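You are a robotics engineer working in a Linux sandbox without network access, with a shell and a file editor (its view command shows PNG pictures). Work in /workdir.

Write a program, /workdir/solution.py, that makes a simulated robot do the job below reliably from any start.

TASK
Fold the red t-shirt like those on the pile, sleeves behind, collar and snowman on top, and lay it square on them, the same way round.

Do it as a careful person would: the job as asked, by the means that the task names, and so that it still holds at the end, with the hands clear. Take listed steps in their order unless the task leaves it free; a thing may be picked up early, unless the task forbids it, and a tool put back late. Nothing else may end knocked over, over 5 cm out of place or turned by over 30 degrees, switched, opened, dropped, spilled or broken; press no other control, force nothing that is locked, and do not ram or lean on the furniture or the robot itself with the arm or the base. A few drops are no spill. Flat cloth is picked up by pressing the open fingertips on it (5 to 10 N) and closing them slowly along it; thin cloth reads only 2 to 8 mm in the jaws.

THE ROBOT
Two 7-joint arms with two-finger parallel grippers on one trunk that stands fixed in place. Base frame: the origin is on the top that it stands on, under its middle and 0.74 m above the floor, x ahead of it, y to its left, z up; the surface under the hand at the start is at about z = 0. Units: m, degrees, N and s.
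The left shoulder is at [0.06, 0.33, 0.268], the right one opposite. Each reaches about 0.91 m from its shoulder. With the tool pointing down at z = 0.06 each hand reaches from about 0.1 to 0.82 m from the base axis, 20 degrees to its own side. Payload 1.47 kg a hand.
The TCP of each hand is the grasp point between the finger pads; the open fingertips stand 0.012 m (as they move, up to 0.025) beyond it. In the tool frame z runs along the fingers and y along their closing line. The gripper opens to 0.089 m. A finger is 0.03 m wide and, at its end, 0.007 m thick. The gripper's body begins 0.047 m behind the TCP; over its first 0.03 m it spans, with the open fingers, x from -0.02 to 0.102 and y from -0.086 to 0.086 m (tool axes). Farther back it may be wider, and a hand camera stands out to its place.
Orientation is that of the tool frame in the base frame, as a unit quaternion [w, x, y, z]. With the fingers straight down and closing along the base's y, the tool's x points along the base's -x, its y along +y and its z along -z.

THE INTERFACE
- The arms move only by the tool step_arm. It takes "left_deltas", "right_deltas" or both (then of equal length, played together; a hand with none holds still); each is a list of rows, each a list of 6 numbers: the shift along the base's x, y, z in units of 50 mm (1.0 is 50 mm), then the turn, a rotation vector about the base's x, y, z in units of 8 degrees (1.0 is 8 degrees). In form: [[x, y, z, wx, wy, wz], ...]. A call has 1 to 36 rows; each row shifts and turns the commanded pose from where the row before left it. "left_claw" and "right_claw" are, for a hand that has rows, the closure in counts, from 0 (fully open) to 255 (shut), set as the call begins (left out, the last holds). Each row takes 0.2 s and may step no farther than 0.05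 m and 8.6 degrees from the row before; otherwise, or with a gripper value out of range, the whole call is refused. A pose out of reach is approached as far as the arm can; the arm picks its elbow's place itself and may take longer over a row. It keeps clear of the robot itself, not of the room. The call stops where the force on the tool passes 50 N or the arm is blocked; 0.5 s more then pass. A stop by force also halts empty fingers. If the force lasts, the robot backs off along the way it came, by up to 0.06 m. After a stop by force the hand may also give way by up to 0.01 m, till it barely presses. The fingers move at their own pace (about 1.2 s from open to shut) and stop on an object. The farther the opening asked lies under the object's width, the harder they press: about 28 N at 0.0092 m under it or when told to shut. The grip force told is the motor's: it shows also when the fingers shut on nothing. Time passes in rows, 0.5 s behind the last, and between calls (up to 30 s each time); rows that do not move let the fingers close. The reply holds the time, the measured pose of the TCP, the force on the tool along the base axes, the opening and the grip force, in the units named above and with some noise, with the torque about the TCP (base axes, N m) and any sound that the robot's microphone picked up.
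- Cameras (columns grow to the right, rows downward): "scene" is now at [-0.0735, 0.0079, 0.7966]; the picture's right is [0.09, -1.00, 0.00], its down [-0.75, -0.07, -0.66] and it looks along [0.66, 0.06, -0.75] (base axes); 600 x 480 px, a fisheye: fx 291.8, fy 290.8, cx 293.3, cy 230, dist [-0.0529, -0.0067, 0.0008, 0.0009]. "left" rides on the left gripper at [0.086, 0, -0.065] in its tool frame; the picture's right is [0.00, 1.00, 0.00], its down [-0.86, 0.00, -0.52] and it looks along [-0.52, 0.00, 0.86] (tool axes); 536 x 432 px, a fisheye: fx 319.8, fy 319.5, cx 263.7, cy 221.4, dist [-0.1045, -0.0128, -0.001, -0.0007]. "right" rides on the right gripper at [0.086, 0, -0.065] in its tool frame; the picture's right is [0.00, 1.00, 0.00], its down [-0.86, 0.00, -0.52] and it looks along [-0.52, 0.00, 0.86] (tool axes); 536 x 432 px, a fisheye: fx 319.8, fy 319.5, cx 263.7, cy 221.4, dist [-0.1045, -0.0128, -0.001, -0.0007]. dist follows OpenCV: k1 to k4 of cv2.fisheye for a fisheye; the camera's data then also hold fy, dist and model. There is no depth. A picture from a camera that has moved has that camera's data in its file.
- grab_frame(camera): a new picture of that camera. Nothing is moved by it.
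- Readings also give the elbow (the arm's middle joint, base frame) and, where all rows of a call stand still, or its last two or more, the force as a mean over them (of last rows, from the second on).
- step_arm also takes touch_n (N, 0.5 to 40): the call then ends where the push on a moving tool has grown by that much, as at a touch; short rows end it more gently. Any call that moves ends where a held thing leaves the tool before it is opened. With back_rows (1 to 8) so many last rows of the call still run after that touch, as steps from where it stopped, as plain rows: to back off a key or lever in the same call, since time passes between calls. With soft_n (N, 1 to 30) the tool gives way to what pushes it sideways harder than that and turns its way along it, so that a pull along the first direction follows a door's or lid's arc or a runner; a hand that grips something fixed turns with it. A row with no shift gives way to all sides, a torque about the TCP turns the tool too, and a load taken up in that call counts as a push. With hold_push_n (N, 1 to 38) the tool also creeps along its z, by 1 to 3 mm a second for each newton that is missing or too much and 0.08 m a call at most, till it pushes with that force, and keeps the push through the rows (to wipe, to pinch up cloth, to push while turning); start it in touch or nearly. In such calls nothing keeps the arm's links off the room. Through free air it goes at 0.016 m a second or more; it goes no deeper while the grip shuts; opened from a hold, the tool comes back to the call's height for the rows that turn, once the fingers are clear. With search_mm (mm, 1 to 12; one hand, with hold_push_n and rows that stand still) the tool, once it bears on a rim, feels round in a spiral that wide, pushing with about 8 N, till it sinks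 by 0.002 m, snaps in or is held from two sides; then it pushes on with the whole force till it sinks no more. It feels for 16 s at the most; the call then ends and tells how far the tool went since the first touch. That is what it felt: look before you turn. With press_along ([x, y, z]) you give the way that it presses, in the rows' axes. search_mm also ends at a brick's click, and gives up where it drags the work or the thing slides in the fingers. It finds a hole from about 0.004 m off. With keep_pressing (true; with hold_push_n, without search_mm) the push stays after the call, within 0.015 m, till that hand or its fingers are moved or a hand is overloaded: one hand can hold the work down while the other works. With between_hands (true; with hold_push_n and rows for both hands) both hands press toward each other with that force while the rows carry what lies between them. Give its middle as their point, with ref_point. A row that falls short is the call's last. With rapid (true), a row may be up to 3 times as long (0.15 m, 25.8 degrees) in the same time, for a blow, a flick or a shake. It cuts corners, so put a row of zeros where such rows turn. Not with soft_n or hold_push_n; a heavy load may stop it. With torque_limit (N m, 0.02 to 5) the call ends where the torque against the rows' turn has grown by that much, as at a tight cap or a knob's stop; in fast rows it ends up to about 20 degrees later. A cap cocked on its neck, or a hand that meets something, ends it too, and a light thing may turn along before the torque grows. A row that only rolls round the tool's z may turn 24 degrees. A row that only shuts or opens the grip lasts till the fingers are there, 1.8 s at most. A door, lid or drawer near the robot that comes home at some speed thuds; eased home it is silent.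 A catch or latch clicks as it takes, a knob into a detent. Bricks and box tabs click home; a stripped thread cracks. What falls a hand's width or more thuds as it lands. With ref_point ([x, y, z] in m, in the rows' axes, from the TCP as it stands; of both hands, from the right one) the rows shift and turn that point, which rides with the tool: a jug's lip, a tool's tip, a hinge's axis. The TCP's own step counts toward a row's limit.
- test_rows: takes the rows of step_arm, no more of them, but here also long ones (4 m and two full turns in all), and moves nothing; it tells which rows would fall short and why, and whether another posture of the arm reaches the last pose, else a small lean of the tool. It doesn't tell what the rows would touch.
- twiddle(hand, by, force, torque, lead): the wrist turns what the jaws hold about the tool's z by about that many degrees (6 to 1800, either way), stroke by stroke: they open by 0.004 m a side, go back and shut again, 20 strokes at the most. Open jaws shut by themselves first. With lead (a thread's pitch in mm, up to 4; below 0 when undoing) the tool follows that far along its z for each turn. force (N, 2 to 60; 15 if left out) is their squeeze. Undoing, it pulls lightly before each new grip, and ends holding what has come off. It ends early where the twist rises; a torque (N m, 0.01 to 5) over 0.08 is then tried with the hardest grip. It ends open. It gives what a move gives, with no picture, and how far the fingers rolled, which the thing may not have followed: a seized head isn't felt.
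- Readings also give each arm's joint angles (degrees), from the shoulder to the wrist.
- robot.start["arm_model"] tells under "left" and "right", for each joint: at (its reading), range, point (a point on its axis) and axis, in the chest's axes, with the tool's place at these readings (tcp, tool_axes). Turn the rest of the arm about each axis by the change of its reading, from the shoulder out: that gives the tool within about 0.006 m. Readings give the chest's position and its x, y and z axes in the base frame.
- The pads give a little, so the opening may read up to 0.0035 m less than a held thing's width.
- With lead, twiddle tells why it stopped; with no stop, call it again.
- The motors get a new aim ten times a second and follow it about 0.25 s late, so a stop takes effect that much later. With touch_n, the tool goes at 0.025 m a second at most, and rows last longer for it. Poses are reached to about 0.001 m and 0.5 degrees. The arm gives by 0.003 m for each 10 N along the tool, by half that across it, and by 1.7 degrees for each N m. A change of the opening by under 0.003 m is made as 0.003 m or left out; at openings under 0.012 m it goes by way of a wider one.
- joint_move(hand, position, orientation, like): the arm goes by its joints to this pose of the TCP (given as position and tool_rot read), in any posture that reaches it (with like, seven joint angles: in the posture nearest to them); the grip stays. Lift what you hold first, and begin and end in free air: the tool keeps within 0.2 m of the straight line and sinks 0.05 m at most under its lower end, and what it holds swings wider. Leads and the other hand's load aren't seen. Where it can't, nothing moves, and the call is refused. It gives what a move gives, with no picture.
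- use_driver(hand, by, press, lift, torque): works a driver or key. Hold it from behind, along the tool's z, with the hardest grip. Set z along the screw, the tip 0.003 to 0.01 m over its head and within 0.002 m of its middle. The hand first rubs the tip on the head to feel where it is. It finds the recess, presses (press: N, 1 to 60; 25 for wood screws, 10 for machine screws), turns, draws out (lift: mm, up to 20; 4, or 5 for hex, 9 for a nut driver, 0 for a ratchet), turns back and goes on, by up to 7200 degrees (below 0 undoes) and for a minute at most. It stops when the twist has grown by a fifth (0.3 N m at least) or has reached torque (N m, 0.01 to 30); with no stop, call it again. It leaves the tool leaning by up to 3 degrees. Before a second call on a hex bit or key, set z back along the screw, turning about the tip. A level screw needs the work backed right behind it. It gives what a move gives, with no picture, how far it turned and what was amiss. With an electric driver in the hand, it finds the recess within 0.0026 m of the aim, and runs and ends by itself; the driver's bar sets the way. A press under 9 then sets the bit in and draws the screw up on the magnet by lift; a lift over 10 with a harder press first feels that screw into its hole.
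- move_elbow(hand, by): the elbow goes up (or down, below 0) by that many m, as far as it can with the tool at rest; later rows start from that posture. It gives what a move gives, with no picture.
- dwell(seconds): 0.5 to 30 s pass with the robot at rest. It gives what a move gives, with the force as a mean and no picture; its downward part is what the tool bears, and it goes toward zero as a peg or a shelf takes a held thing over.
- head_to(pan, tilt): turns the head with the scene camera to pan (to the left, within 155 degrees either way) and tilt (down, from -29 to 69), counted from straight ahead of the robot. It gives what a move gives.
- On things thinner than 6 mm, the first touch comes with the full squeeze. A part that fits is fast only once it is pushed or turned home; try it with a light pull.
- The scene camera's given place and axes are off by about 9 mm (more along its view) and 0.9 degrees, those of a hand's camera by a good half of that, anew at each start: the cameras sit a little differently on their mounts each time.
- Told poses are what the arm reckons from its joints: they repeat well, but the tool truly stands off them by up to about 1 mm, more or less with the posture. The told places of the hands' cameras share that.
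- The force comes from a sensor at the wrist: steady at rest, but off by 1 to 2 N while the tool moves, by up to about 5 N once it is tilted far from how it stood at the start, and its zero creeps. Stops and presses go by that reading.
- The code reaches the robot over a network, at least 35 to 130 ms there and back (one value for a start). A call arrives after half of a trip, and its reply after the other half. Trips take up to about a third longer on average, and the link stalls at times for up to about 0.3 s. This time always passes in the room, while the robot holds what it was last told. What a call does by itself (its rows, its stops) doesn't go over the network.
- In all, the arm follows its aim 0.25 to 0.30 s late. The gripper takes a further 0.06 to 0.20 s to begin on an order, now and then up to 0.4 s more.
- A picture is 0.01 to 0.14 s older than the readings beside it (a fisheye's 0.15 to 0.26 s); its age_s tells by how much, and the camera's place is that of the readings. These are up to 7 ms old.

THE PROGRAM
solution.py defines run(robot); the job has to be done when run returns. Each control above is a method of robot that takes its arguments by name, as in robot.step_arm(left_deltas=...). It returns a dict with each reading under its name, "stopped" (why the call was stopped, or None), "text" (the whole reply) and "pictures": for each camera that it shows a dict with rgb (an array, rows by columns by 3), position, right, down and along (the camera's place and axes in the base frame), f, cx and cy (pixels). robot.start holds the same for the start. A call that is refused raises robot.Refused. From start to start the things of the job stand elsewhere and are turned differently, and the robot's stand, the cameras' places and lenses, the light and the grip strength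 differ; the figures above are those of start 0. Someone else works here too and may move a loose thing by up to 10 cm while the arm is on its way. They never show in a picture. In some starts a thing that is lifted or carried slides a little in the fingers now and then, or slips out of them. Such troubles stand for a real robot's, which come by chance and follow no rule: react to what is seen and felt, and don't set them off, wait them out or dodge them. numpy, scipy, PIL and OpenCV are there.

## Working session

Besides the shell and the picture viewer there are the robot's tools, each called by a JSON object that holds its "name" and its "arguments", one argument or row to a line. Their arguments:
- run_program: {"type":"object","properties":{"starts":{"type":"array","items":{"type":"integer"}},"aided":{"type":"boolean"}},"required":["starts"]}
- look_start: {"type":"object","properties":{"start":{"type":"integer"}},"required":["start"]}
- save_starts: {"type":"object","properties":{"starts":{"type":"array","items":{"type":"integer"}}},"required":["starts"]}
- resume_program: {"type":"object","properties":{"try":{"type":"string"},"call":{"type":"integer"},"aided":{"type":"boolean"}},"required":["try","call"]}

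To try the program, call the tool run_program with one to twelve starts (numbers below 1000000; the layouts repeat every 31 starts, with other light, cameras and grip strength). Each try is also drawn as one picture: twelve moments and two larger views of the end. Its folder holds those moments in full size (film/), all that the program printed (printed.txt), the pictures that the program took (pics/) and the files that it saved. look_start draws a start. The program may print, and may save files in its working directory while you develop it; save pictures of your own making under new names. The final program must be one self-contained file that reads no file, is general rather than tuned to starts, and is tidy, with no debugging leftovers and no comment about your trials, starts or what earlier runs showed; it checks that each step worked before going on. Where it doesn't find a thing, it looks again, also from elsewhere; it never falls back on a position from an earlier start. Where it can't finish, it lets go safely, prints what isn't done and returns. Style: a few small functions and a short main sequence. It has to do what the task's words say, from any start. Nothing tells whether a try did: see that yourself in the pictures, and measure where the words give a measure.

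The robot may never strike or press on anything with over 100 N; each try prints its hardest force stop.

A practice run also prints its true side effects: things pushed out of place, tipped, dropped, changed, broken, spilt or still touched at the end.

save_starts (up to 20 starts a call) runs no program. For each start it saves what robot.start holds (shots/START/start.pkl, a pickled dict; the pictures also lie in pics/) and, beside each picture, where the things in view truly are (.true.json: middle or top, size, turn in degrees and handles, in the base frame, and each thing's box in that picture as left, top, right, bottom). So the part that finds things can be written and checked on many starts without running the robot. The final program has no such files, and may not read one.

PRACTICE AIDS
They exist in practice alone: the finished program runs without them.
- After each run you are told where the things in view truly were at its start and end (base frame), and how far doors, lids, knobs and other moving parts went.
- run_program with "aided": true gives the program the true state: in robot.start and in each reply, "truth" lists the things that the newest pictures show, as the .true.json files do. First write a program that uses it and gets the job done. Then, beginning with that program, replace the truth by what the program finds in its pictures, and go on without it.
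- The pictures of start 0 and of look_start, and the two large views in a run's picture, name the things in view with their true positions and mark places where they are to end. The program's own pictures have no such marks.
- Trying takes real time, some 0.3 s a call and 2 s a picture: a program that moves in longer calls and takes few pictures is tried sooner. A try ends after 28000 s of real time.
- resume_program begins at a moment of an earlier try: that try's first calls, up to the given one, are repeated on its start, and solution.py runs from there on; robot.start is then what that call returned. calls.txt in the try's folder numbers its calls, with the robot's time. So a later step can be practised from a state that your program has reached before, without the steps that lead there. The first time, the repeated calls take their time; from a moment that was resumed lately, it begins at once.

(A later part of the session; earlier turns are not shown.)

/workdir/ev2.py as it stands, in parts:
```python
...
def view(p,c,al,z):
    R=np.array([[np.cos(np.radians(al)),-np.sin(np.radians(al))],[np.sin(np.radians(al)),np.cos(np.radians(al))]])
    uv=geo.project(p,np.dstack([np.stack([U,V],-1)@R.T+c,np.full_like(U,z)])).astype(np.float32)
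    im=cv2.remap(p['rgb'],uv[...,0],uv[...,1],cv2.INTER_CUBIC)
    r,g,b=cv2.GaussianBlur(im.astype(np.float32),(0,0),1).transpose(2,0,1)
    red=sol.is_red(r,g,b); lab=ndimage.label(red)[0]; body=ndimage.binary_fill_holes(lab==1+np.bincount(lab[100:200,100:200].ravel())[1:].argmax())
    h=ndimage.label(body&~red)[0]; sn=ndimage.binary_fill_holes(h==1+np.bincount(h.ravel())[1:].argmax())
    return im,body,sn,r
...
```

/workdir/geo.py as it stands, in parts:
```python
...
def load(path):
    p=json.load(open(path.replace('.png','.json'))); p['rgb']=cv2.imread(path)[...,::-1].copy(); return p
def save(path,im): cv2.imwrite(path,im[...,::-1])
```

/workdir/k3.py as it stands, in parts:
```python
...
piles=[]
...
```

```bash
cd /workdir && cmp sol.py solution.py && python3 ev2.py 059
```

```text
        left right fold collar dW dL stick fill motif yaw rough
059_931 7 1 9 10 8 19 5 88 -11 -2 3.2
059_946 2 8 4 6 10 10 13 86 3 0 2.8
059_949 12 8 8 8 20 16 13 84 -3 -4 3.5
059_951 -2 0 9 11 -2 20 7 87 0 -1 3.7
059_952 -1 -1 3 4 -2 7 2 91 -5 -4 3.4
059_954 5 8 8 12 13 20 12 86 -4 -3 4.5
059_955 10 12 5 4 22 9 12 85 -5 -2 4.3
059_957 11 6 4 12 17 16 10 84 -5 -4 4.5
059_958 -2 9 7 7 7 14 6 88 -4 7 6.0
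059_960 -3 10 4 10 7 14 7 87 -5 4 6.9
059 mean 3.9 6.1 6.1 8.4 10.0 14.5 8.7 86.7 -3.9 -1.0 4.3 | sd 5.6 4.3 2.2 2.9 7.8 4.4 3.6 2.2 3.4 3.5 1.2 | stick>15: 0 >12: 3 max edge 12
```

View /workdir/tmp/e.png

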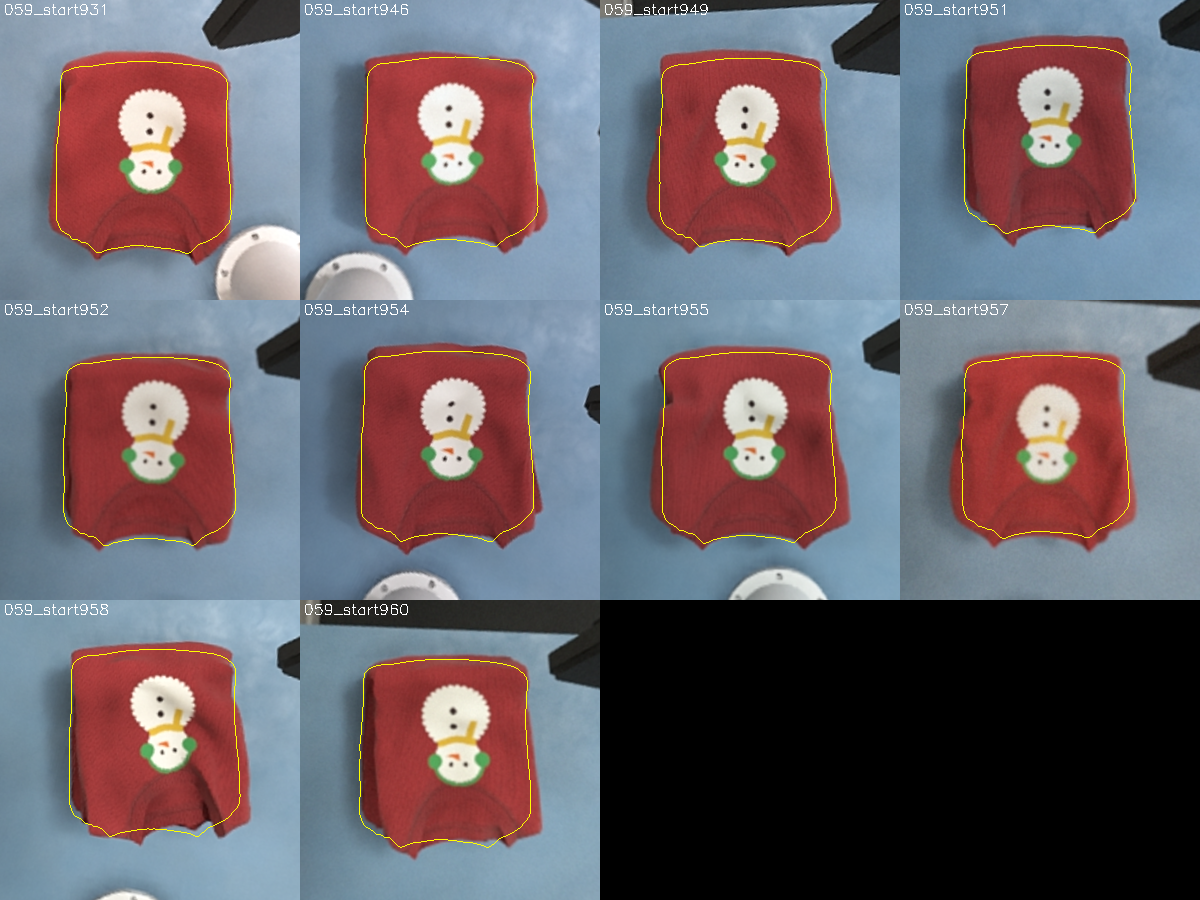

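```bash
cd /workdir && ls; ls -d */059* 2>/dev/null | head -20; cat solution.py
```

```text
__pycache__
bp.sh
build.py
bx.sh
cfg.py
col.py
cor.py
dry.py
e1.py
e2.py
e3.py
e4.py
e5.py
e_a.py
e_b.py
e_c.py
e_d.py
e_pat.py
ev.py
ev2.py
exp.py
fp.py
geo.py
gf.py
gw.py
harness.py
hm.py
k2.py
k3.py
k4.py
k5.py
k6.py
k7.py
kin.py
lib.py
mk.sh
mo.py
mock.py
mont.py
nk.py
pics
pr.py
ps.py
runs
shots
side.sh
sol.py
sol_v1.py
sol_v2.py
sol_v3.py
sol_v4.py
sol_v5.py
sol_v6.py
sol_v7.py
sol_v8.py
sol_v9.py
solution.py
st.py
start0
strips.py
sv.py
tk.py
tmp
ts.py
uv.py
v1.py
v2.py
xs.py
runs/059_start931
runs/059_start946
runs/059_start949
runs/059_start951
runs/059_start952
runs/059_start954
runs/059_start955
runs/059_start957
runs/059_start958
runs/059_start960
"""Fold the red t-shirt and lay it square on the pile.

The shirt is lifted by its right fold line and laid down in a Z, which leaves both sides and sleeves beneath it.
The strip that remains is lifted by its middle and laid on the pile with the collar half on top.
"""
from contextlib import suppress
from dataclasses import dataclass, replace

import cv2
import numpy as np
from scipy import ndimage
from scipy.spatial.transform import Rotation

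HANDS = ("left", "right")
SHOULDER = {"left": np.array([0.06, 0.33, 0.268]), "right": np.array([0.06, -0.33, 0.268])}
UPPER_ARM, FOREARM, WRIST_REACH = 0.298, 0.351, 0.63
WRIST_ROOM = 0.2  # how far the left wrist may go outward from its shoulder
FINGERTIP = 0.025  # the shut fingertips stand this far beyond the TCP
CAMERA_IN_TOOL = np.array([0.086, 0.0, -0.065])
CAMERA_AXES = ("right", "down", "along")
CELL = 0.001
TABLE = np.stack(np.meshgrid(np.arange(-0.08, 0.6, CELL), np.arange(-0.5, 0.65, CELL), indexing="ij"), -1)
LOOKOUTS = np.array([[0.3, 0.0], [0.33, 0.3], [0.33, 0.42], [0.35, -0.12]])
BED = np.array([0.272, 0.012])  # where both hands reach all of the shirt
FLARE = 0.011  # a strip grows this much wider when it is folded in half
TAPER = np.array([0.0, 0.01])  # the right fold line runs this far inward at the shoulder and the hem, to hide the hem
PRESS = 7  # N, for pinching up flat cloth
GRIPS = (0.047, -0.049)  # the hands hold a strip this near its axis, so that each catches a sleeve as well
PINCH_TILTS, CARRY_TILTS = (-11, 20), (-20, 33)  # of the left and the right hand, across a strip
ROUNDS = 6


class Trouble(Exception):
    """A step did not work."""


# ---------------------------------------------------------------- geometry

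@dataclass
class Garment:
    """An outline seen from above; u runs from the collar to the hem or fold, v to the left of that."""
    centre: np.ndarray
    yaw: float
    length: float = 0.0
    width: float = 0.0
    span: float = 0.0
    motif: np.ndarray = None
    top: float = 0.0

    def at(self, u, v, z=0.0):
        c, s = np.cos(np.radians(self.yaw)), np.sin(np.radians(self.yaw))
        return np.array([self.centre[0] + c * u - s * v, self.centre[1] + s * u + c * v, z])

    def local(self, points):
        c, s = np.cos(np.radians(self.yaw)), np.sin(np.radians(self.yaw))
        return (np.asarray(points)[..., :2] - self.centre) @ np.array([[c, -s], [s, c]])


def wrap(angle):
    return (angle + 180) % 360 - 180


def tool(heading, tilt=0.0, roll=0.0):
    """Fingers down, camera side toward heading; tilt points them that way, roll to the left of it."""
    return Rotation.from_euler("ZXY", [heading, roll, -tilt], degrees=True) * Rotation.from_euler("X", 180, degrees=True)


def by_tips(point, rotation):
    """The pose that puts the shut fingertips on a point."""
    return point - rotation.apply([0, 0, FINGERTIP]), rotation


def wrist(hand, pose):
    """The wrist's place, seen from the shoulder, at a pose of the tool."""
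    along = pose[1].apply([0, 0, 1])
    gap = pose[0] - 0.247 * along - SHOULDER[hand]
    across = gap - (gap @ along) * along
    return gap - 0.076 * across / np.linalg.norm(across)


def elbow_up(hand, pose):
    """Rough joint angles for a pose, with the elbow right above the line from shoulder to wrist."""
    sign, (x, y, z), side = -1 if hand == "left" else 1, wrist(hand, pose), pose[1].apply([1, 0, 0])
    reach = np.linalg.norm([x, y, z])
    bearing, heading, rise, lift, bend = np.degrees([
        np.arctan2(y, x), np.arctan2(side[1], side[0]), np.arcsin(z / reach),
        np.arccos(np.clip((UPPER_ARM ** 2 + reach ** 2 - FOREARM ** 2) / (2 * UPPER_ARM * reach), -1, 1)),
        np.arccos(np.clip((UPPER_ARM ** 2 + FOREARM ** 2 - reach ** 2) / (2 * UPPER_ARM * FOREARM), -1, 1))])
    shoulder, elbow = 80 - rise - lift, 203 - bend
    return np.array([sign * bearing, shoulder, 0, elbow, 0, 180 - shoulder - elbow, wrap(sign * (bearing - heading))]).tolist()


# ---------------------------------------------------------------- seeing

def from_above(picture, z):
    """The red, green and blue of a fisheye picture at every cell of the table, raised to height z."""
    rays = np.dstack([TABLE, np.full(TABLE.shape[:2], z)]) - picture["position"]
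    x, y, depth = (rays @ picture[axis] for axis in CAMERA_AXES)
    radius = np.hypot(x, y) + 1e-9
    angle = np.arctan2(radius, depth)
    bent = np.where(angle < 1.3, angle * (1 + np.polyval([*picture["dist"][::-1], 0], angle ** 2)), 9.0)
    column, row = picture["cx"] + picture["f"] * bent * x / radius, picture["cy"] + picture["fy"] * bent * y / radius
    view = cv2.remap(picture["rgb"], column.astype(np.float32), row.astype(np.float32), cv2.INTER_LINEAR)
    return cv2.GaussianBlur(view.astype(np.float32), (0, 0), 1).transpose(2, 0, 1)


def is_red(r, g, b):
    return ndimage.binary_opening((r > 1.45 * g) & (r > 1.3 * b) & (r > 25), iterations=2)


def outline(points, motif, yaw):
    """Fit a mirror axis to the points of a garment, starting from a rough yaw."""
    shape = Garment(points.mean(axis=0), yaw, motif=motif)
    for _ in range(4):
        u, v = shape.local(points).T
        stations = np.linspace(u.min() + 0.2 * np.ptp(u), u.max() - 0.08 * np.ptp(u), 30)
        cuts = [v[np.abs(u - station) < 2 * CELL] for station in stations]
        low, high = np.array([(cut.min(), cut.max()) for cut in cuts]).T
        width = np.median((high - low)[15:])
        plain = np.abs(high - low - width) <= max(0.01, np.median(np.abs(high - low - width)))
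        slope, offset = np.polyfit(stations[plain], (low + high)[plain] / 2, 1)
        far = np.median([u[np.abs(v - k * width) < 2 * CELL].max(initial=0) for k in np.linspace(-0.3, 0.3, 7)])
        shape = replace(shape, centre=shape.at((u.min() + far) / 2, offset)[:2], length=far - u.min(),
                        yaw=wrap(shape.yaw + np.degrees(np.arctan(slope))), width=width, span=np.ptp(v))
    return shape


def garments(picture, z):
    """Every red garment with a snowman on top, taken to lie at height z."""
    r, g, b = from_above(picture, z)
    red = is_red(r, g, b)
    labels = ndimage.label(red)[0]
    found = []
    for label in 1 + np.flatnonzero(np.bincount(labels.ravel())[1:] * CELL ** 2 > 0.01):
        body = ndimage.binary_fill_holes(labels == label)
        holes, count = ndimage.label(body & ~red)
        if not count:
            continue
        snowman = ndimage.binary_fill_holes(holes == 1 + np.bincount(holes.ravel())[1:].argmax())
        earmuffs = snowman & (g > 1.15 * r) & (g > 1.1 * b)
        if snowman.sum() * CELL ** 2 < 0.002 or earmuffs.sum() < 10:
            continue
        motif = TABLE[snowman].mean(axis=0)
        axis = np.linalg.eigh(np.cov(TABLE[snowman].T))[1][:, 1]
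        axis *= np.sign(axis @ (motif - TABLE[earmuffs].mean(axis=0)))
        found.append(replace(outline(TABLE[body], motif, np.degrees(np.arctan2(axis[1], axis[0]))), top=z))
    return found


def nearest(picture, z, place):
    found = [shape for shape in garments(picture, z) if np.linalg.norm(shape.centre - place) < 0.14]
    if not found:
        raise Trouble("no shirt with a snowman where one was expected")
    return min(found, key=lambda shape: np.linalg.norm(shape.centre - place))


def parallax(pictures, z, place, leeway):
    """The shift of the camera, along the columns of leeway(picture), that makes all views agree on the snowman's place."""
    motifs = [nearest(picture, z, place).motif for picture in pictures]
    terms = []
    for picture, motif in zip(pictures, motifs):
        slope, shifts = (motif - picture["position"][:2]) / (z - picture["position"][2]), leeway(picture)
        terms.append(np.c_[np.eye(2), np.outer(slope, shifts[2]) - shifts[:2]])
    fit = np.linalg.lstsq(np.vstack(terms), np.concatenate(motifs), rcond=None)[0]
    if np.abs(np.vstack(terms) @ fit - np.concatenate(motifs)).max() > 0.005 or np.abs(fit[2:]).max() > 0.05:
        raise Trouble("the views of a shirt disagree")
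    return fit[2:]


def camera_axes(picture):
    return np.array([picture[axis] for axis in CAMERA_AXES]).T


# ---------------------------------------------------------------- moving

class Rig:
    """The robot with its latest readings."""

    def __init__(self, robot):
        self.robot, self.now = robot, robot.start
        self.camera_error = np.zeros(3)
        self.trail = []  # the poses passed since the cloth was pinched

    def call(self, name, **arguments):
        try:
            self.now = getattr(self.robot, name)(**arguments)
        except self.robot.Refused as refusal:
            raise Trouble(f"{name} was refused: {refusal}") from refusal
        if self.now["stopped"]:
            raise Trouble(f"{name} was stopped: {self.now['stopped']}")

    def pose(self, hand):
        return np.array(self.now[hand + "_position"]), Rotation.from_quat(self.now[hand + "_tool_rot"], scalar_first=True)

    def picture(self, camera):
        picture = self.robot.grab_frame(camera=camera)["pictures"][camera]
        if camera == "left":
            picture["position"] = picture["position"] + camera_axes(picture) @ self.camera_error
        return picture

    def move(self, *poses, step=0.025, claw=None):
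        """Go through poses, each a dict from hand to (position, rotation)."""
        last = {hand: self.pose(hand) for hand in poses[0]}
        rows = {hand: [] for hand in last}
        for pose in poses:
            legs = {hand: (pose[hand][0] - last[hand][0], (pose[hand][1] * last[hand][1].inv()).as_rotvec(degrees=True))
                    for hand in last}
            count = 1 + int(max(max(np.linalg.norm(a) / step, np.linalg.norm(b) / 8) for a, b in legs.values()))
            for hand, (shift, turn) in legs.items():
                rows[hand] += [(np.r_[shift / 0.05, turn / 8] / count).tolist()] * count
            last = pose
        claws = {} if claw is None else {hand + "_claw": claw for hand in rows}
        for first in range(0, len(next(iter(rows.values()))), 36):
            self.call("step_arm", **{hand + "_deltas": rows[hand][first:first + 36] for hand in rows}, **claws)
        if max(np.linalg.norm(self.pose(hand)[0] - last[hand][0]) for hand in last) > 0.015:
            raise Trouble("a hand fell short of its aim")
        if self.trail:
            self.trail += poses

    def stay(self, rows, claw=None, **options):
        claws = {} if claw is None else {hand + "_claw": claw for hand in HANDS}
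        self.call("step_arm", **{hand + "_deltas": [[0] * 6] * rows for hand in HANDS}, **claws, **options)

    def swing(self, hand, pose):
        """Go by the joints to a pose in free air, with the elbow up and so clear of the wall behind."""
        self.call("joint_move", hand=hand, position=pose[0].tolist(),
                  orientation=pose[1].as_quat(scalar_first=True).tolist(), like=elbow_up(hand, pose))

    def pinch(self):
        """Press the open fingertips of both hands on the cloth and shut them along it."""
        self.stay(7, hold_push_n=PRESS, press_along=[0, 0, -1])
        self.stay(1, claw=255, hold_push_n=PRESS, press_along=[0, 0, -1])
        self.check_hold()
        self.trail = [{hand: self.pose(hand) for hand in HANDS}]

    def check_hold(self):
        if min(self.now[hand + "_gripper_width"] for hand in HANDS) < 0.0015:
            raise Trouble("a hand holds no cloth")

    def release(self):
        self.trail = []
        self.stay(1, claw=170)


def park(rig):
    """Take both hands out of the scene camera's view of the table, and open them."""
    rig.swing("right", (np.array([0.36, -0.3, 0.27]), tool(0)))
    rig.swing("left", (np.array([0.42, 0.08, 0.33]), tool(90)))
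    rig.stay(1, claw=0)


def let_go(rig):
    """Take what the hands hold back the way it came, open them and rise."""
    for pose in rig.trail[::-1]:
        with suppress(Trouble):
            rig.move(pose)
    with suppress(Trouble):
        rig.release()
    poses = {hand: rig.pose(hand) for hand in HANDS}
    with suppress(Trouble):
        rig.move({hand: (np.r_[place[:2], max(place[2], 0.18)], rotation) for hand, (place, rotation) in poses.items()})


# ---------------------------------------------------------------- looking

def look_down(rig, place, height, heading=90, roll=0):
    """A picture by the left hand's camera from above a place."""
    rotation = tool(heading, 20, roll)
    rig.swing("left", (np.r_[place, height] - rotation.apply(CAMERA_IN_TOOL), rotation))
    rig.call("dwell", seconds=0.5)
    return rig.picture("left")


def search(rig, scene, z, wanted, name):
    """A rough outline of a garment, from the scene picture or else from one lookout of the hand after another."""
    for lookout in (None, *LOOKOUTS):
        picture = scene if lookout is None else look_down(rig, lookout, 0.46, roll=15)
        for shape in filter(wanted, garments(picture, z)):
            return shape
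    raise Trouble(f"the {name} was not found")


def calibrate(rig, scene):
    """Learn how far the hand's camera sits from its told place, from three views of the flat shirt."""
    place = search(rig, scene, 0.003, lambda shape: shape.length > 0.3, "shirt").centre
    views = (-90, 0), (90, 0.16), (90, 0)
    pictures = [look_down(rig, place + [0, shift], 0.48, heading) for heading, shift in views]
    rig.camera_error += parallax(pictures, 0.003, place, camera_axes)


def measure_pile(rig, place, top=0.05):
    """The pile's outline and height, from two views."""
    pictures = [look_down(rig, place + shift, 0.44, roll=20) for shift in ([0.06, -0.09], [0.05, 0.04])]
    top -= parallax(pictures, top, place, lambda picture: np.eye(3)[:, 2:])[0]
    return replace(nearest(pictures[1], top - 0.008, place), top=top)


def find_pile(rig, scene):
    rough = search(rig, scene, 0.05, lambda shape: shape.length < 0.3 and np.linalg.norm(shape.centre - BED) > 0.12, "pile")
    return measure_pile(rig, rough.centre)


def find_shirt(rig, scene, pile):
    rough = search(rig, scene, 0.003, lambda shape: np.linalg.norm(shape.centre - pile.centre) > 0.12, "shirt")
    return nearest(look_down(rig, rough.centre, 0.48), 0.003 if rough.span > 0.3 else 0.012, rough.centre)


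def has_moved(rig, scene, *shapes):
    """Whether the table shows now where the earlier scene picture had one of these garments."""
    picture = rig.picture("scene")
    for shape in shapes:
        before, (r, _, b) = from_above(scene, shape.top), from_above(picture, shape.top)
        cloth = is_red(*before)
        table_r, _, table_b = np.median(before[:, ~cloth & (np.linalg.norm(TABLE - BED, axis=-1) < 0.25)], axis=1)
        near = (np.abs(shape.local(TABLE)) < [shape.length / 2 + 0.04, shape.span / 2 + 0.04]).all(axis=-1)
        bared = near & cloth & (b * table_r > 0.87 * table_b * r) & (b > 0.4 * table_b)
        if ndimage.binary_opening(bared, iterations=2).sum() * CELL ** 2 > 0.0006:
            return True
    return False


def report(rig, pile):
    """Compare the outline of the grown pile with the one that it had."""
    stack = measure_pile(rig, pile.centre, pile.top)
    if stack.top < pile.top + 0.01:
        raise Trouble("the pile has not grown")
    excess = max(stack.length - pile.length, stack.span - pile.span, abs(stack.local(stack.motif)[1]))
    if excess > 0.025:
        print(f"Not done: the shirt lies folded on the pile, but is out of square by {100 * excess:.1f} cm.")
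    else:
        print("Done: the shirt lies folded on the pile.")


# ---------------------------------------------------------------- folding

def lengthwise(frame, v, z, lean=0, taut=1):
    """Both hands on a line along a shirt, the right at the shoulder and the left at the hem.

    v and z are given for both or for each. taut spreads the hands, so that the cloth hangs flat; lean turns the
    fingers toward the cloth that trails them.
    """
    v, z = np.broadcast_to(v, 2), np.broadcast_to(z, 2)
    shoulder, hem = 0.045 - frame.length / 2, frame.length / 2 - 0.025 + 0.003 * taut
    return {"right": (frame.at(shoulder, v[0], z[0]), tool(frame.yaw, -15, 12 * lean)),
            "left": (frame.at(hem, v[1], z[1]), tool(frame.yaw, 10 * taut, 30 * lean))}


def crosswise(frame, u, z, roll=0, tilts=CARRY_TILTS):
    """The fingertips of both hands on a line across a strip.

    The left hand tilts less where its wrist would near the side wall; the right rolls less where its reach demands it.
    """
    heading = frame.yaw + 90
    lefts = (by_tips(frame.at(u, GRIPS[0], z), tool(heading, eased, roll)) for eased in range(tilts[0], 6))
    rights = (by_tips(frame.at(u, GRIPS[1], z - 0.002), tool(heading, tilts[1], eased)) for eased in np.arange(roll, -31, -1))
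    left = next((pose for pose in lefts if wrist("left", pose)[1] < WRIST_ROOM), None)
    right = next((pose for pose in rights if np.linalg.norm(wrist("right", pose)) < WRIST_REACH), None)
    if not (left and right):
        raise Trouble("the pile is out of the hands' reach")
    return {"left": left, "right": right}


def lift_by_side(rig, scene, shirt, width):
    """Pinch the flat shirt at both ends of its right fold line and begin to raise it."""
    crease = 0.004 - width / 2 + TAPER
    for hand in HANDS:
        rig.swing(hand, lengthwise(shirt, crease, 0.14, taut=0)[hand])
    rig.move(lengthwise(shirt, crease, 0.034, taut=0), claw=135)
    if has_moved(rig, scene, shirt):
        raise Trouble("the shirt has been moved")
    rig.pinch()
    rig.move(lengthwise(shirt, crease, 0.05, taut=0), lengthwise(shirt, crease + 0.03, 0.12))
    rig.check_hold()


def lay_in_z(rig, shirt, width):
    """Drag the left side down flat going left, then lay the body over it going right, drawing the right side in beneath."""
    bed, hanging = replace(shirt, centre=BED, yaw=0.0), (shirt.span + width) / 2
    end, body = 0.01 - width / 2 + TAPER, width - TAPER
    upright = body + 0.029
    turn = end + upright
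    rig.move(lengthwise(bed, -0.04, 0.22), lengthwise(bed, turn - 0.25, hanging + 0.02))
    rig.check_hold()
    rig.move(lengthwise(bed, turn, upright), step=0.015)
    rig.move(lengthwise(bed, turn - 0.51 * body, 0.83 * body, lean=1), lengthwise(bed, turn - 0.82 * body, 0.075, lean=1),
             lengthwise(bed, end, 0.045, lean=1), step=0.015)
    rig.check_hold()
    rig.release()
    rig.move(lengthwise(bed, end - 0.015, 0.085, lean=1), lengthwise(bed, end, 0.16))


def lift_by_middle(rig, scene, strip, pile):
    """Pinch the strip across its middle and begin to raise it; the growing tilt keeps its sides from swinging out."""
    fold = 0.005
    above, on, off = (crosswise(strip, fold, z, tilts=PINCH_TILTS) for z in (0.075, 0.011, 0.025))
    rig.swing("left", (strip.at(fold, 0.12, 0.16), tool(strip.yaw + 90, -5)))
    rig.swing("right", crosswise(strip, fold, 0.137, tilts=(0, 10))["right"])
    rig.move(above, on, claw=0)
    if has_moved(rig, scene, strip, pile):
        raise Trouble("the shirt or the pile has been moved")
    rig.pinch()
    rig.move(off, crosswise(strip, fold, 0.095), step=0.02)
    rig.check_hold()


def route(strip, pile):
    """The poses that take the hanging strip from above its place to above the pile's collar edge."""
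    def station(share, u, roll):
        frame = replace(strip, centre=strip.centre + share * (pile.centre - strip.centre),
                        yaw=strip.yaw + share * wrap(pile.yaw - strip.yaw))
        return crosswise(frame, u, pile.top + strip.length / 2 + 0.005, roll)

    edge = 0.01 - pile.length / 2
    return [station(0, 0.008, 0), station(0.4, 0, 28), station(0.8, edge / 2, 55), station(1, edge, 55)]


def carry(rig, scene, strip, pile):
    """Take the strip to the pile; if that has been moved meanwhile, go back, look and aim anew. Give the pile."""
    rig.move(*route(strip, pile))
    if has_moved(rig, scene, pile):
        rig.move(*reversed(route(strip, pile)))
        before, after = (nearest(picture, pile.top, pile.centre) for picture in (scene, rig.picture("scene")))
        pile = replace(pile, centre=pile.centre + after.motif - before.motif)
        rig.move(*route(strip, pile))
    rig.check_hold()
    return pile


def lay_on_pile(rig, pile):
    """Lower the hanging ends at the pile's collar edge and drape the strip over it in an arc to the opposite edge."""
    edge, end = -pile.length / 2, pile.length / 2 - 0.032
    with suppress(Trouble):  # beside the left shoulder the hands may have to stop a little short of the edge
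        rig.move(*(crosswise(pile, edge - 0.0155, pile.top + z, 55) for z in (0.17, 0.14)), step=0.012)
    arc = [crosswise(pile, edge + 0.14 * np.sin(a), pile.top + 0.02 + 0.125 * np.cos(a), 55 - 20 * np.sin(a))
           for a in np.radians([10, 30, 50, 70])]
    rig.move(*arc, crosswise(pile, end, pile.top + 0.025, 35), step=0.012)
    rig.check_hold()
    rig.release()
    rig.move(crosswise(pile, end + 0.02, pile.top + 0.065, 35), crosswise(pile, end + 0.005, pile.top + 0.125, 20), step=0.02)
    rig.move({"right": (np.array([0.35, -0.05, 0.25]), tool(90, 20))}, step=0.04)


def run(robot):
    """In each round, look at the shirt and the pile and take the step that the shirt's shape calls for."""
    rig = Rig(robot)
    for _ in range(ROUNDS):
        try:
            rig.call("head_to", pan=10, tilt=65)
            park(rig)
            scene = rig.picture("scene")
            if not rig.camera_error.any():
                calibrate(rig, scene)
            pile = find_pile(rig, scene)
            shirt = find_shirt(rig, scene, pile)
            if shirt.length > 1.8 * pile.length and shirt.span > 2.2 * pile.span:
                lift_by_side(rig, scene, shirt, pile.span - FLARE)
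                lay_in_z(rig, shirt, pile.span - FLARE)
            elif shirt.length > 1.8 * pile.length and shirt.span < 1.3 * pile.span:
                lift_by_middle(rig, scene, shirt, pile)
                pile = carry(rig, scene, shirt, pile)
                lay_on_pile(rig, pile)
                park(rig)
                return report(rig, pile)
            else:
                raise Trouble("the shirt lies neither flat nor as a straight strip")
        except Trouble as trouble:
            print("Trouble:", trouble)
            let_go(rig)
    with suppress(Trouble):
        park(rig)
    print("Not done: the shirt does not lie folded on the pile.")
```

```bash
cd /workdir && ls runs/059_start958 runs/059_start958/film runs/059_start958/pics | head -80; cat ev2.py; cat runs/059_start958/printed.txt
```

```text
runs/059_start958:
calls.txt
film
film.png
pics
printed.txt
solution.py

runs/059_start958/film:
00_0s.png
01_12s.png
02_23s.png
03_35s.png
04_43s.png
05_57s.png
06_71s.png
07_85s.png
08_94s.png
09_101s.png
10_114s.png
11_126s.png

runs/059_start958/pics:
000_left.json
000_left.png
000_right.json
000_right.png
000_scene.json
000_scene.png
006_scene.json
006_scene.png
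010_left.json
010_left.png
014_left.json
014_left.png
017_left.json
017_left.png
021_left.json
021_left.png
024_left.json
024_left.png
028_left.json
028_left.png
033_scene.json
033_scene.png
050_scene.json
050_scene.png
053_left.json
053_left.png
057_left.json
057_left.png
060_left.json
060_left.png
065_scene.json
065_scene.png
072_scene.json
072_scene.png
086_left.json
086_left.png
089_left.json
089_left.png
"""final outline against the pile's outline, both from the program's own view; python3 ev2.py NNN.. (last batch drawn to tmp/e.png)"""
import sys,glob,json,numpy as np,cv2,geo,sol
from k3 import piles
from scipy import ndimage
s=np.arange(0.15,-0.15,-0.001); U,V=np.meshgrid(s,s,indexing='ij')
def view(p,c,al,z):
    R=np.array([[np.cos(np.radians(al)),-np.sin(np.radians(al))],[np.sin(np.radians(al)),np.cos(np.radians(al))]])
    uv=geo.project(p,np.dstack([np.stack([U,V],-1)@R.T+c,np.full_like(U,z)])).astype(np.float32)
    im=cv2.remap(p['rgb'],uv[...,0],uv[...,1],cv2.INTER_CUBIC)
    r,g,b=cv2.GaussianBlur(im.astype(np.float32),(0,0),1).transpose(2,0,1)
    red=sol.is_red(r,g,b); lab=ndimage.label(red)[0]; body=ndimage.binary_fill_holes(lab==1+np.bincount(lab[100:200,100:200].ravel())[1:].argmax())
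    h=ndimage.label(body&~red)[0]; sn=ndimage.binary_fill_holes(h==1+np.bincount(h.ravel())[1:].argmax())
    return im,body,sn,r
def one(d):
    n=int(d.split('start')[1]); c,al=piles[n%31]; c=np.array(c); fs=sorted(glob.glob(d+'/pics/*left.png'))
    pos=lambda f:np.array(json.load(open(f[:-3]+'json'))['position'])
    last=geo.load(fs[-1]); first=geo.load(min(fs[:9],key=lambda f:np.linalg.norm(pos(f)-last['position'])))
    _,b0,s0,_=view(first,c,al,0.056); im,b1,s1,r=view(last,c,al,0.074)
    box=lambda b:np.array([V[b].max(),-V[b].min(),U[b].max(),-U[b].min()])*1000
    e=box(b1)-box(b0)
    rows=[k for k in range(300) if b1[k].sum()>120]; rows=rows[10:-5]
    l=np.array([V[k][b1[k]].max() for k in rows])*1000; rr=np.array([-V[k][b1[k]].min() for k in rows])*1000
    out=max(l.max()-np.median(l),rr.max()-np.median(rr))
    rect=cv2.minAreaRect(np.c_[U[b1],V[b1]].astype(np.float32)*1000); fill=b1.sum()/np.prod(rect[1])
    def yaw(sn): w=np.linalg.eigh(np.cov(np.c_[U[sn],V[sn]].T))[1][:,1]; return np.degrees(np.arctan(w[1]/w[0]))
    m=ndimage.binary_erosion(b1&~ndimage.binary_dilation(s1,iterations=5),iterations=8)&(U>U[b1].min()+0.055)
    sm=ndimage.gaussian_filter(r*m,2)/np.maximum(ndimage.gaussian_filter(m*1.0,2),1e-3); lo=ndimage.gaussian_filter(r*m,15)/np.maximum(ndimage.gaussian_filter(m*1.0,15),1e-3)
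    rough=100*np.std((sm/np.maximum(lo,1))[m])
    mv=1000*(V[s1].mean()-(V[b1].max()+V[b1].min())/2)
    cv2.drawContours(im,cv2.findContours(b0.astype(np.uint8),cv2.RETR_EXTERNAL,cv2.CHAIN_APPROX_NONE)[0],-1,(255,255,0),1)
    cv2.putText(im,d[5:],(3,14),0,0.5,(255,255,255),1)
    return im,np.r_[e,e[0]+e[1],e[2]+e[3],out,100*fill,mv,yaw(s1)-yaw(s0),rough]
if __name__=='__main__':
  quiet='-q' in sys.argv
  print('        left right fold collar dW dL stick fill motif yaw rough')
  for pat in [a for a in sys.argv[1:] if a!='-q']:
    A=[];ims=[]
    for d in sorted(glob.glob(f'runs/{pat}_start*'),key=lambda d:int(d.split('start')[1])):
        t=open(d+'/printed.txt').read()
        if 'does not lie' in t: print(d,'failed'); continue
        im,a=one(d); A.append(a); ims.append(im)
        if not quiet: print(d[5:].replace('_start','_').ljust(7),*['%d'%round(x) for x in a[:-1]],'%.1f'%a[-1])
    A=np.array(A); print(pat,'mean',*['%.1f'%x for x in A.mean(0)],'| sd',*['%.1f'%x for x in A.std(0)],'| stick>15:',int((A[:,6]>15).sum()),'>12:',int((A[:,6]>12).sum()),'max edge %d'%np.abs(A[:,:4]).max())
  while len(ims)%4: ims.append(ims[0]*0)
  geo.save('tmp/e.png',np.vstack([np.hstack(ims[i:i+4]) for i in range(0,len(ims),4)]))
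Done: the shirt lies folded on the pile.
```

View /workdir/runs/059_start958/film.png

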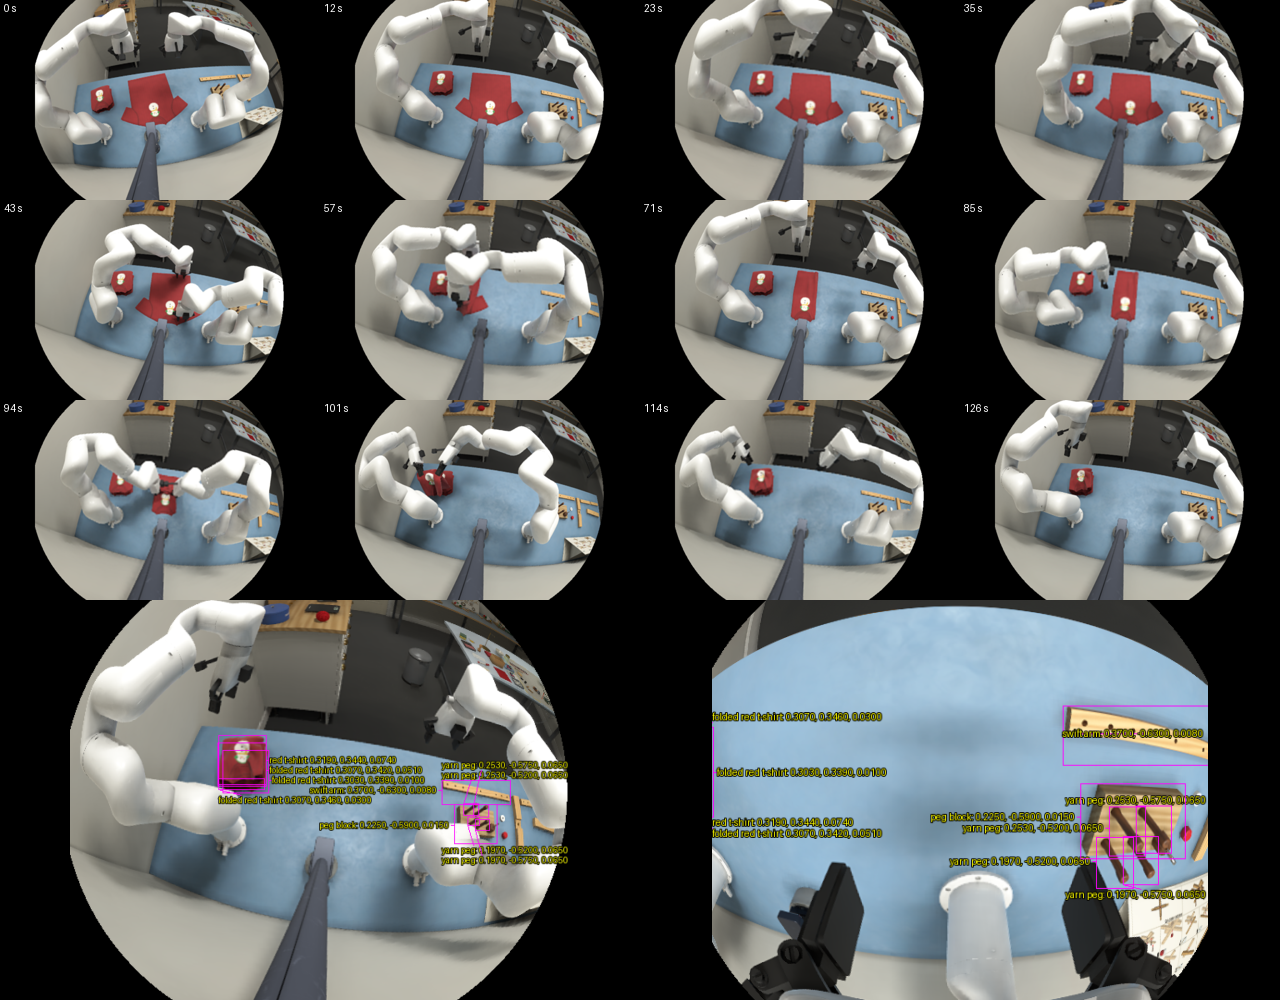

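```bash
cd /workdir && python3 - <<'E'
import glob,cv2,numpy as np
ims=[]
for n in (958,960,946,955):
    fs=sorted(glob.glob(f'runs/059_start{n}/pics/*left.png'))
    for f in fs[-2:]:
        im=cv2.imread(f); 
        r=im[...,2].astype(int); g=im[...,1].astype(int)
        m=(r>1.6*g)&(r>60)
        ys,xs=np.nonzero(m); cy,cx=int(np.median(ys)),int(np.median(xs))
        c=cv2.getRectSubPix(im,(240,240),(cx,cy))
        c=cv2.resize(c,(400,400),interpolation=cv2.INTER_CUBIC)
        cv2.putText(c,str(n),(3,16),0,0.6,(255,255,255),2)
        ims.append(c)
cv2.imwrite('tmp/close.png',np.vstack([np.hstack(ims[:4]),np.hstack(ims[4:])]))
E
```

```text
(no output)
```

View /workdir/tmp/close.png

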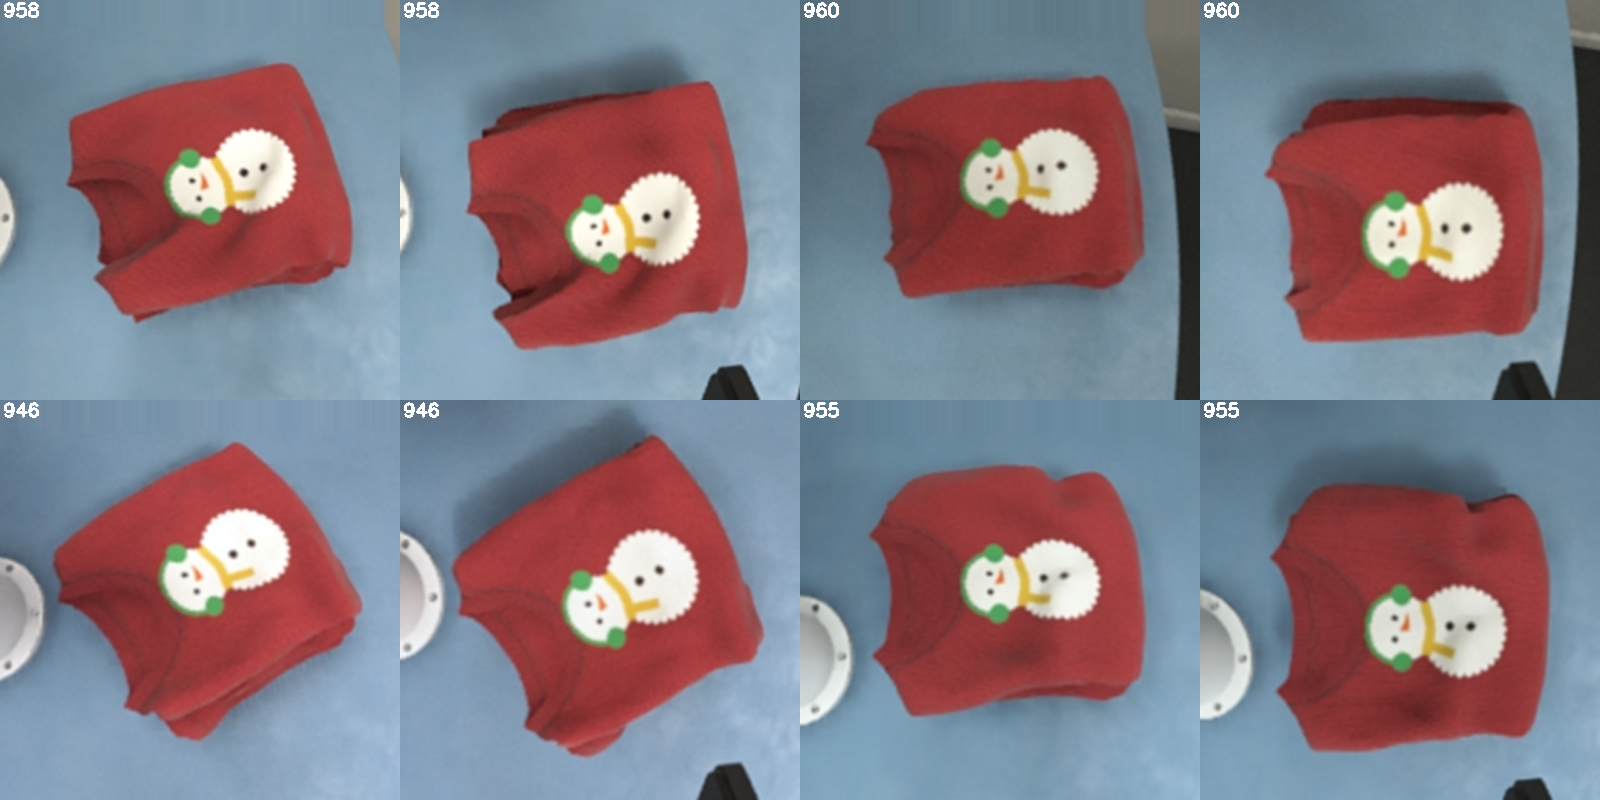

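```bash
cd /workdir && cat geo.py | head -60; cat > ev3.py <<'E'
"""both final views, rectified at the height of the hem layer, with the pile's outline"""
import sys,glob,json,numpy as np,cv2,geo,sol
from k3 import piles
from ev2 import view,U,V
def one(d,z):
    n=int(d.split('start')[1]); c,al=piles[n%31]; c=np.array(c); fs=sorted(glob.glob(d+'/pics/*left.png'))
    pos=lambda f:np.array(json.load(open(f[:-3]+'json'))['position'])
    out=[]
    for f in fs[-2:]:
        last=geo.load(f); first=geo.load(min(fs[:9],key=lambda g:np.linalg.norm(pos(g)-last['position'])))
        _,b0,_,_=view(first,c,al,0.05); im,b1,s1,r=view(last,c,al,z)
        box=lambda b:np.array([V[b].max(),-V[b].min(),U[b].max(),-U[b].min()])*1000
        cv2.drawContours(im,cv2.findContours(b0.astype(np.uint8),cv2.RETR_EXTERNAL,cv2.CHAIN_APPROX_NONE)[0],-1,(255,255,0),1)
        cv2.putText(im,d[5:],(3,14),0,0.5,(255,255,255),1)
        out.append((im,box(b1),box(b0)))
    return out
if __name__=='__main__':
    ims=[]
    for d in sorted(glob.glob(f'runs/{sys.argv[1]}_start*'),key=lambda d:int(d.split('start')[1])):
        o=one(d,0.06); ims+=[o[0][0],o[1][0]]
        print(d[5:],'| from right:',np.round(o[0][1]-o[0][2]).astype(int),'| from left:',np.round(o[1][1]-o[1][2]).astype(int), 'pile',np.round(o[0][2]).astype(int))
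    while len(ims)%4: ims.append(ims[0]*0)
    geo.save('tmp/e3.png',np.vstack([np.hstack(ims[i:i+4]) for i in range(0,len(ims),4)]))
E
python3 ev3.py 059
```

```text
import numpy as np, cv2, json
def project(p, P):
    P=np.asarray(P,float); d=P-np.asarray(p['position'])
    x=d@np.asarray(p['right']); y=d@np.asarray(p['down']); z=d@np.asarray(p['along'])
    r=np.hypot(x,y)+1e-12; th=np.arctan2(r,z); k=p['dist']
    td=th*(1+k[0]*th**2+k[1]*th**4+k[2]*th**6+k[3]*th**8)
    return np.stack([p['cx']+p['f']*td*x/r, p['cy']+p['fy']*td*y/r],-1)
def top(p,z=0,x=(-0.05,0.6),y=(-0.4,0.6),s=0.001):
    X,Y=np.meshgrid(np.arange(x[1],x[0],-s),np.arange(y[1],y[0],-s),indexing='ij')
    uv=project(p,np.stack([X,Y,np.full_like(X,z)],-1)).astype(np.float32)
    return cv2.remap(p['rgb'],uv[...,0],uv[...,1],cv2.INTER_CUBIC)
def grid(im,x=(-0.05,0.6),y=(-0.4,0.6),s=0.001,step=0.05):
    im=im.copy()
    for v in np.arange(np.ceil(x[0]/step)*step,x[1],step):
        r=int(round((x[1]-v)/s)); cv2.line(im,(0,r),(12,r),(255,255,0),1); cv2.putText(im,f'{v:.2f}',(14,r+4),0,0.35,(255,255,0),1)
        for w in np.arange(np.ceil(y[0]/step)*step,y[1],step):
            c=int(round((y[1]-w)/s)); cv2.circle(im,(c,r),1,(255,255,0),-1)
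    for w in np.arange(np.ceil(y[0]/step)*step,y[1],step):
        c=int(round((y[1]-w)/s)); cv2.putText(im,f'{w:.2f}',(c-14,12),0,0.35,(255,255,0),1)
    return im
def load(path):
    p=json.load(open(path.replace('.png','.json'))); p['rgb']=cv2.imread(path)[...,::-1].copy(); return p
def save(path,im): cv2.imwrite(path,im[...,::-1])
059_start931 | from right: [13 -1  6 16] | from left: [ 8  4 12 13] pile [ 96  81  92 105]
059_start946 | from right: [10  8  8  9] | from left: [ 3 11  5 11] pile [88 89 95 97]
059_start949 | from right: [18  6  8 12] | from left: [13 11  9 11] pile [90 83 93 98]
059_start951 | from right: [ 5  0 10 15] | from left: [-1  2 10 15] pile [ 86  89 105  86]
059_start952 | from right: [ 8 -1  3  8] | from left: [0 1 4 8] pile [87 88 94 98]
059_start954 | from right: [13  3  9 13] | from left: [ 6 10  8 16] pile [ 92  87 102  92]
059_start955 | from right: [19  8  5  9] | from left: [11 16  6  8] pile [90 87 99 95]
059_start957 | from right: [19  4  5 15] | from left: [13  9  4 16] pile [85 86 96 90]
059_start958 | from right: [ 6  9  8 11] | from left: [-2 12  8 11] pile [ 80  93 101  88]
059_start960 | from right: [-1  4  4 15] | from left: [-2 13  4 14] pile [91 83 93 99]
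```

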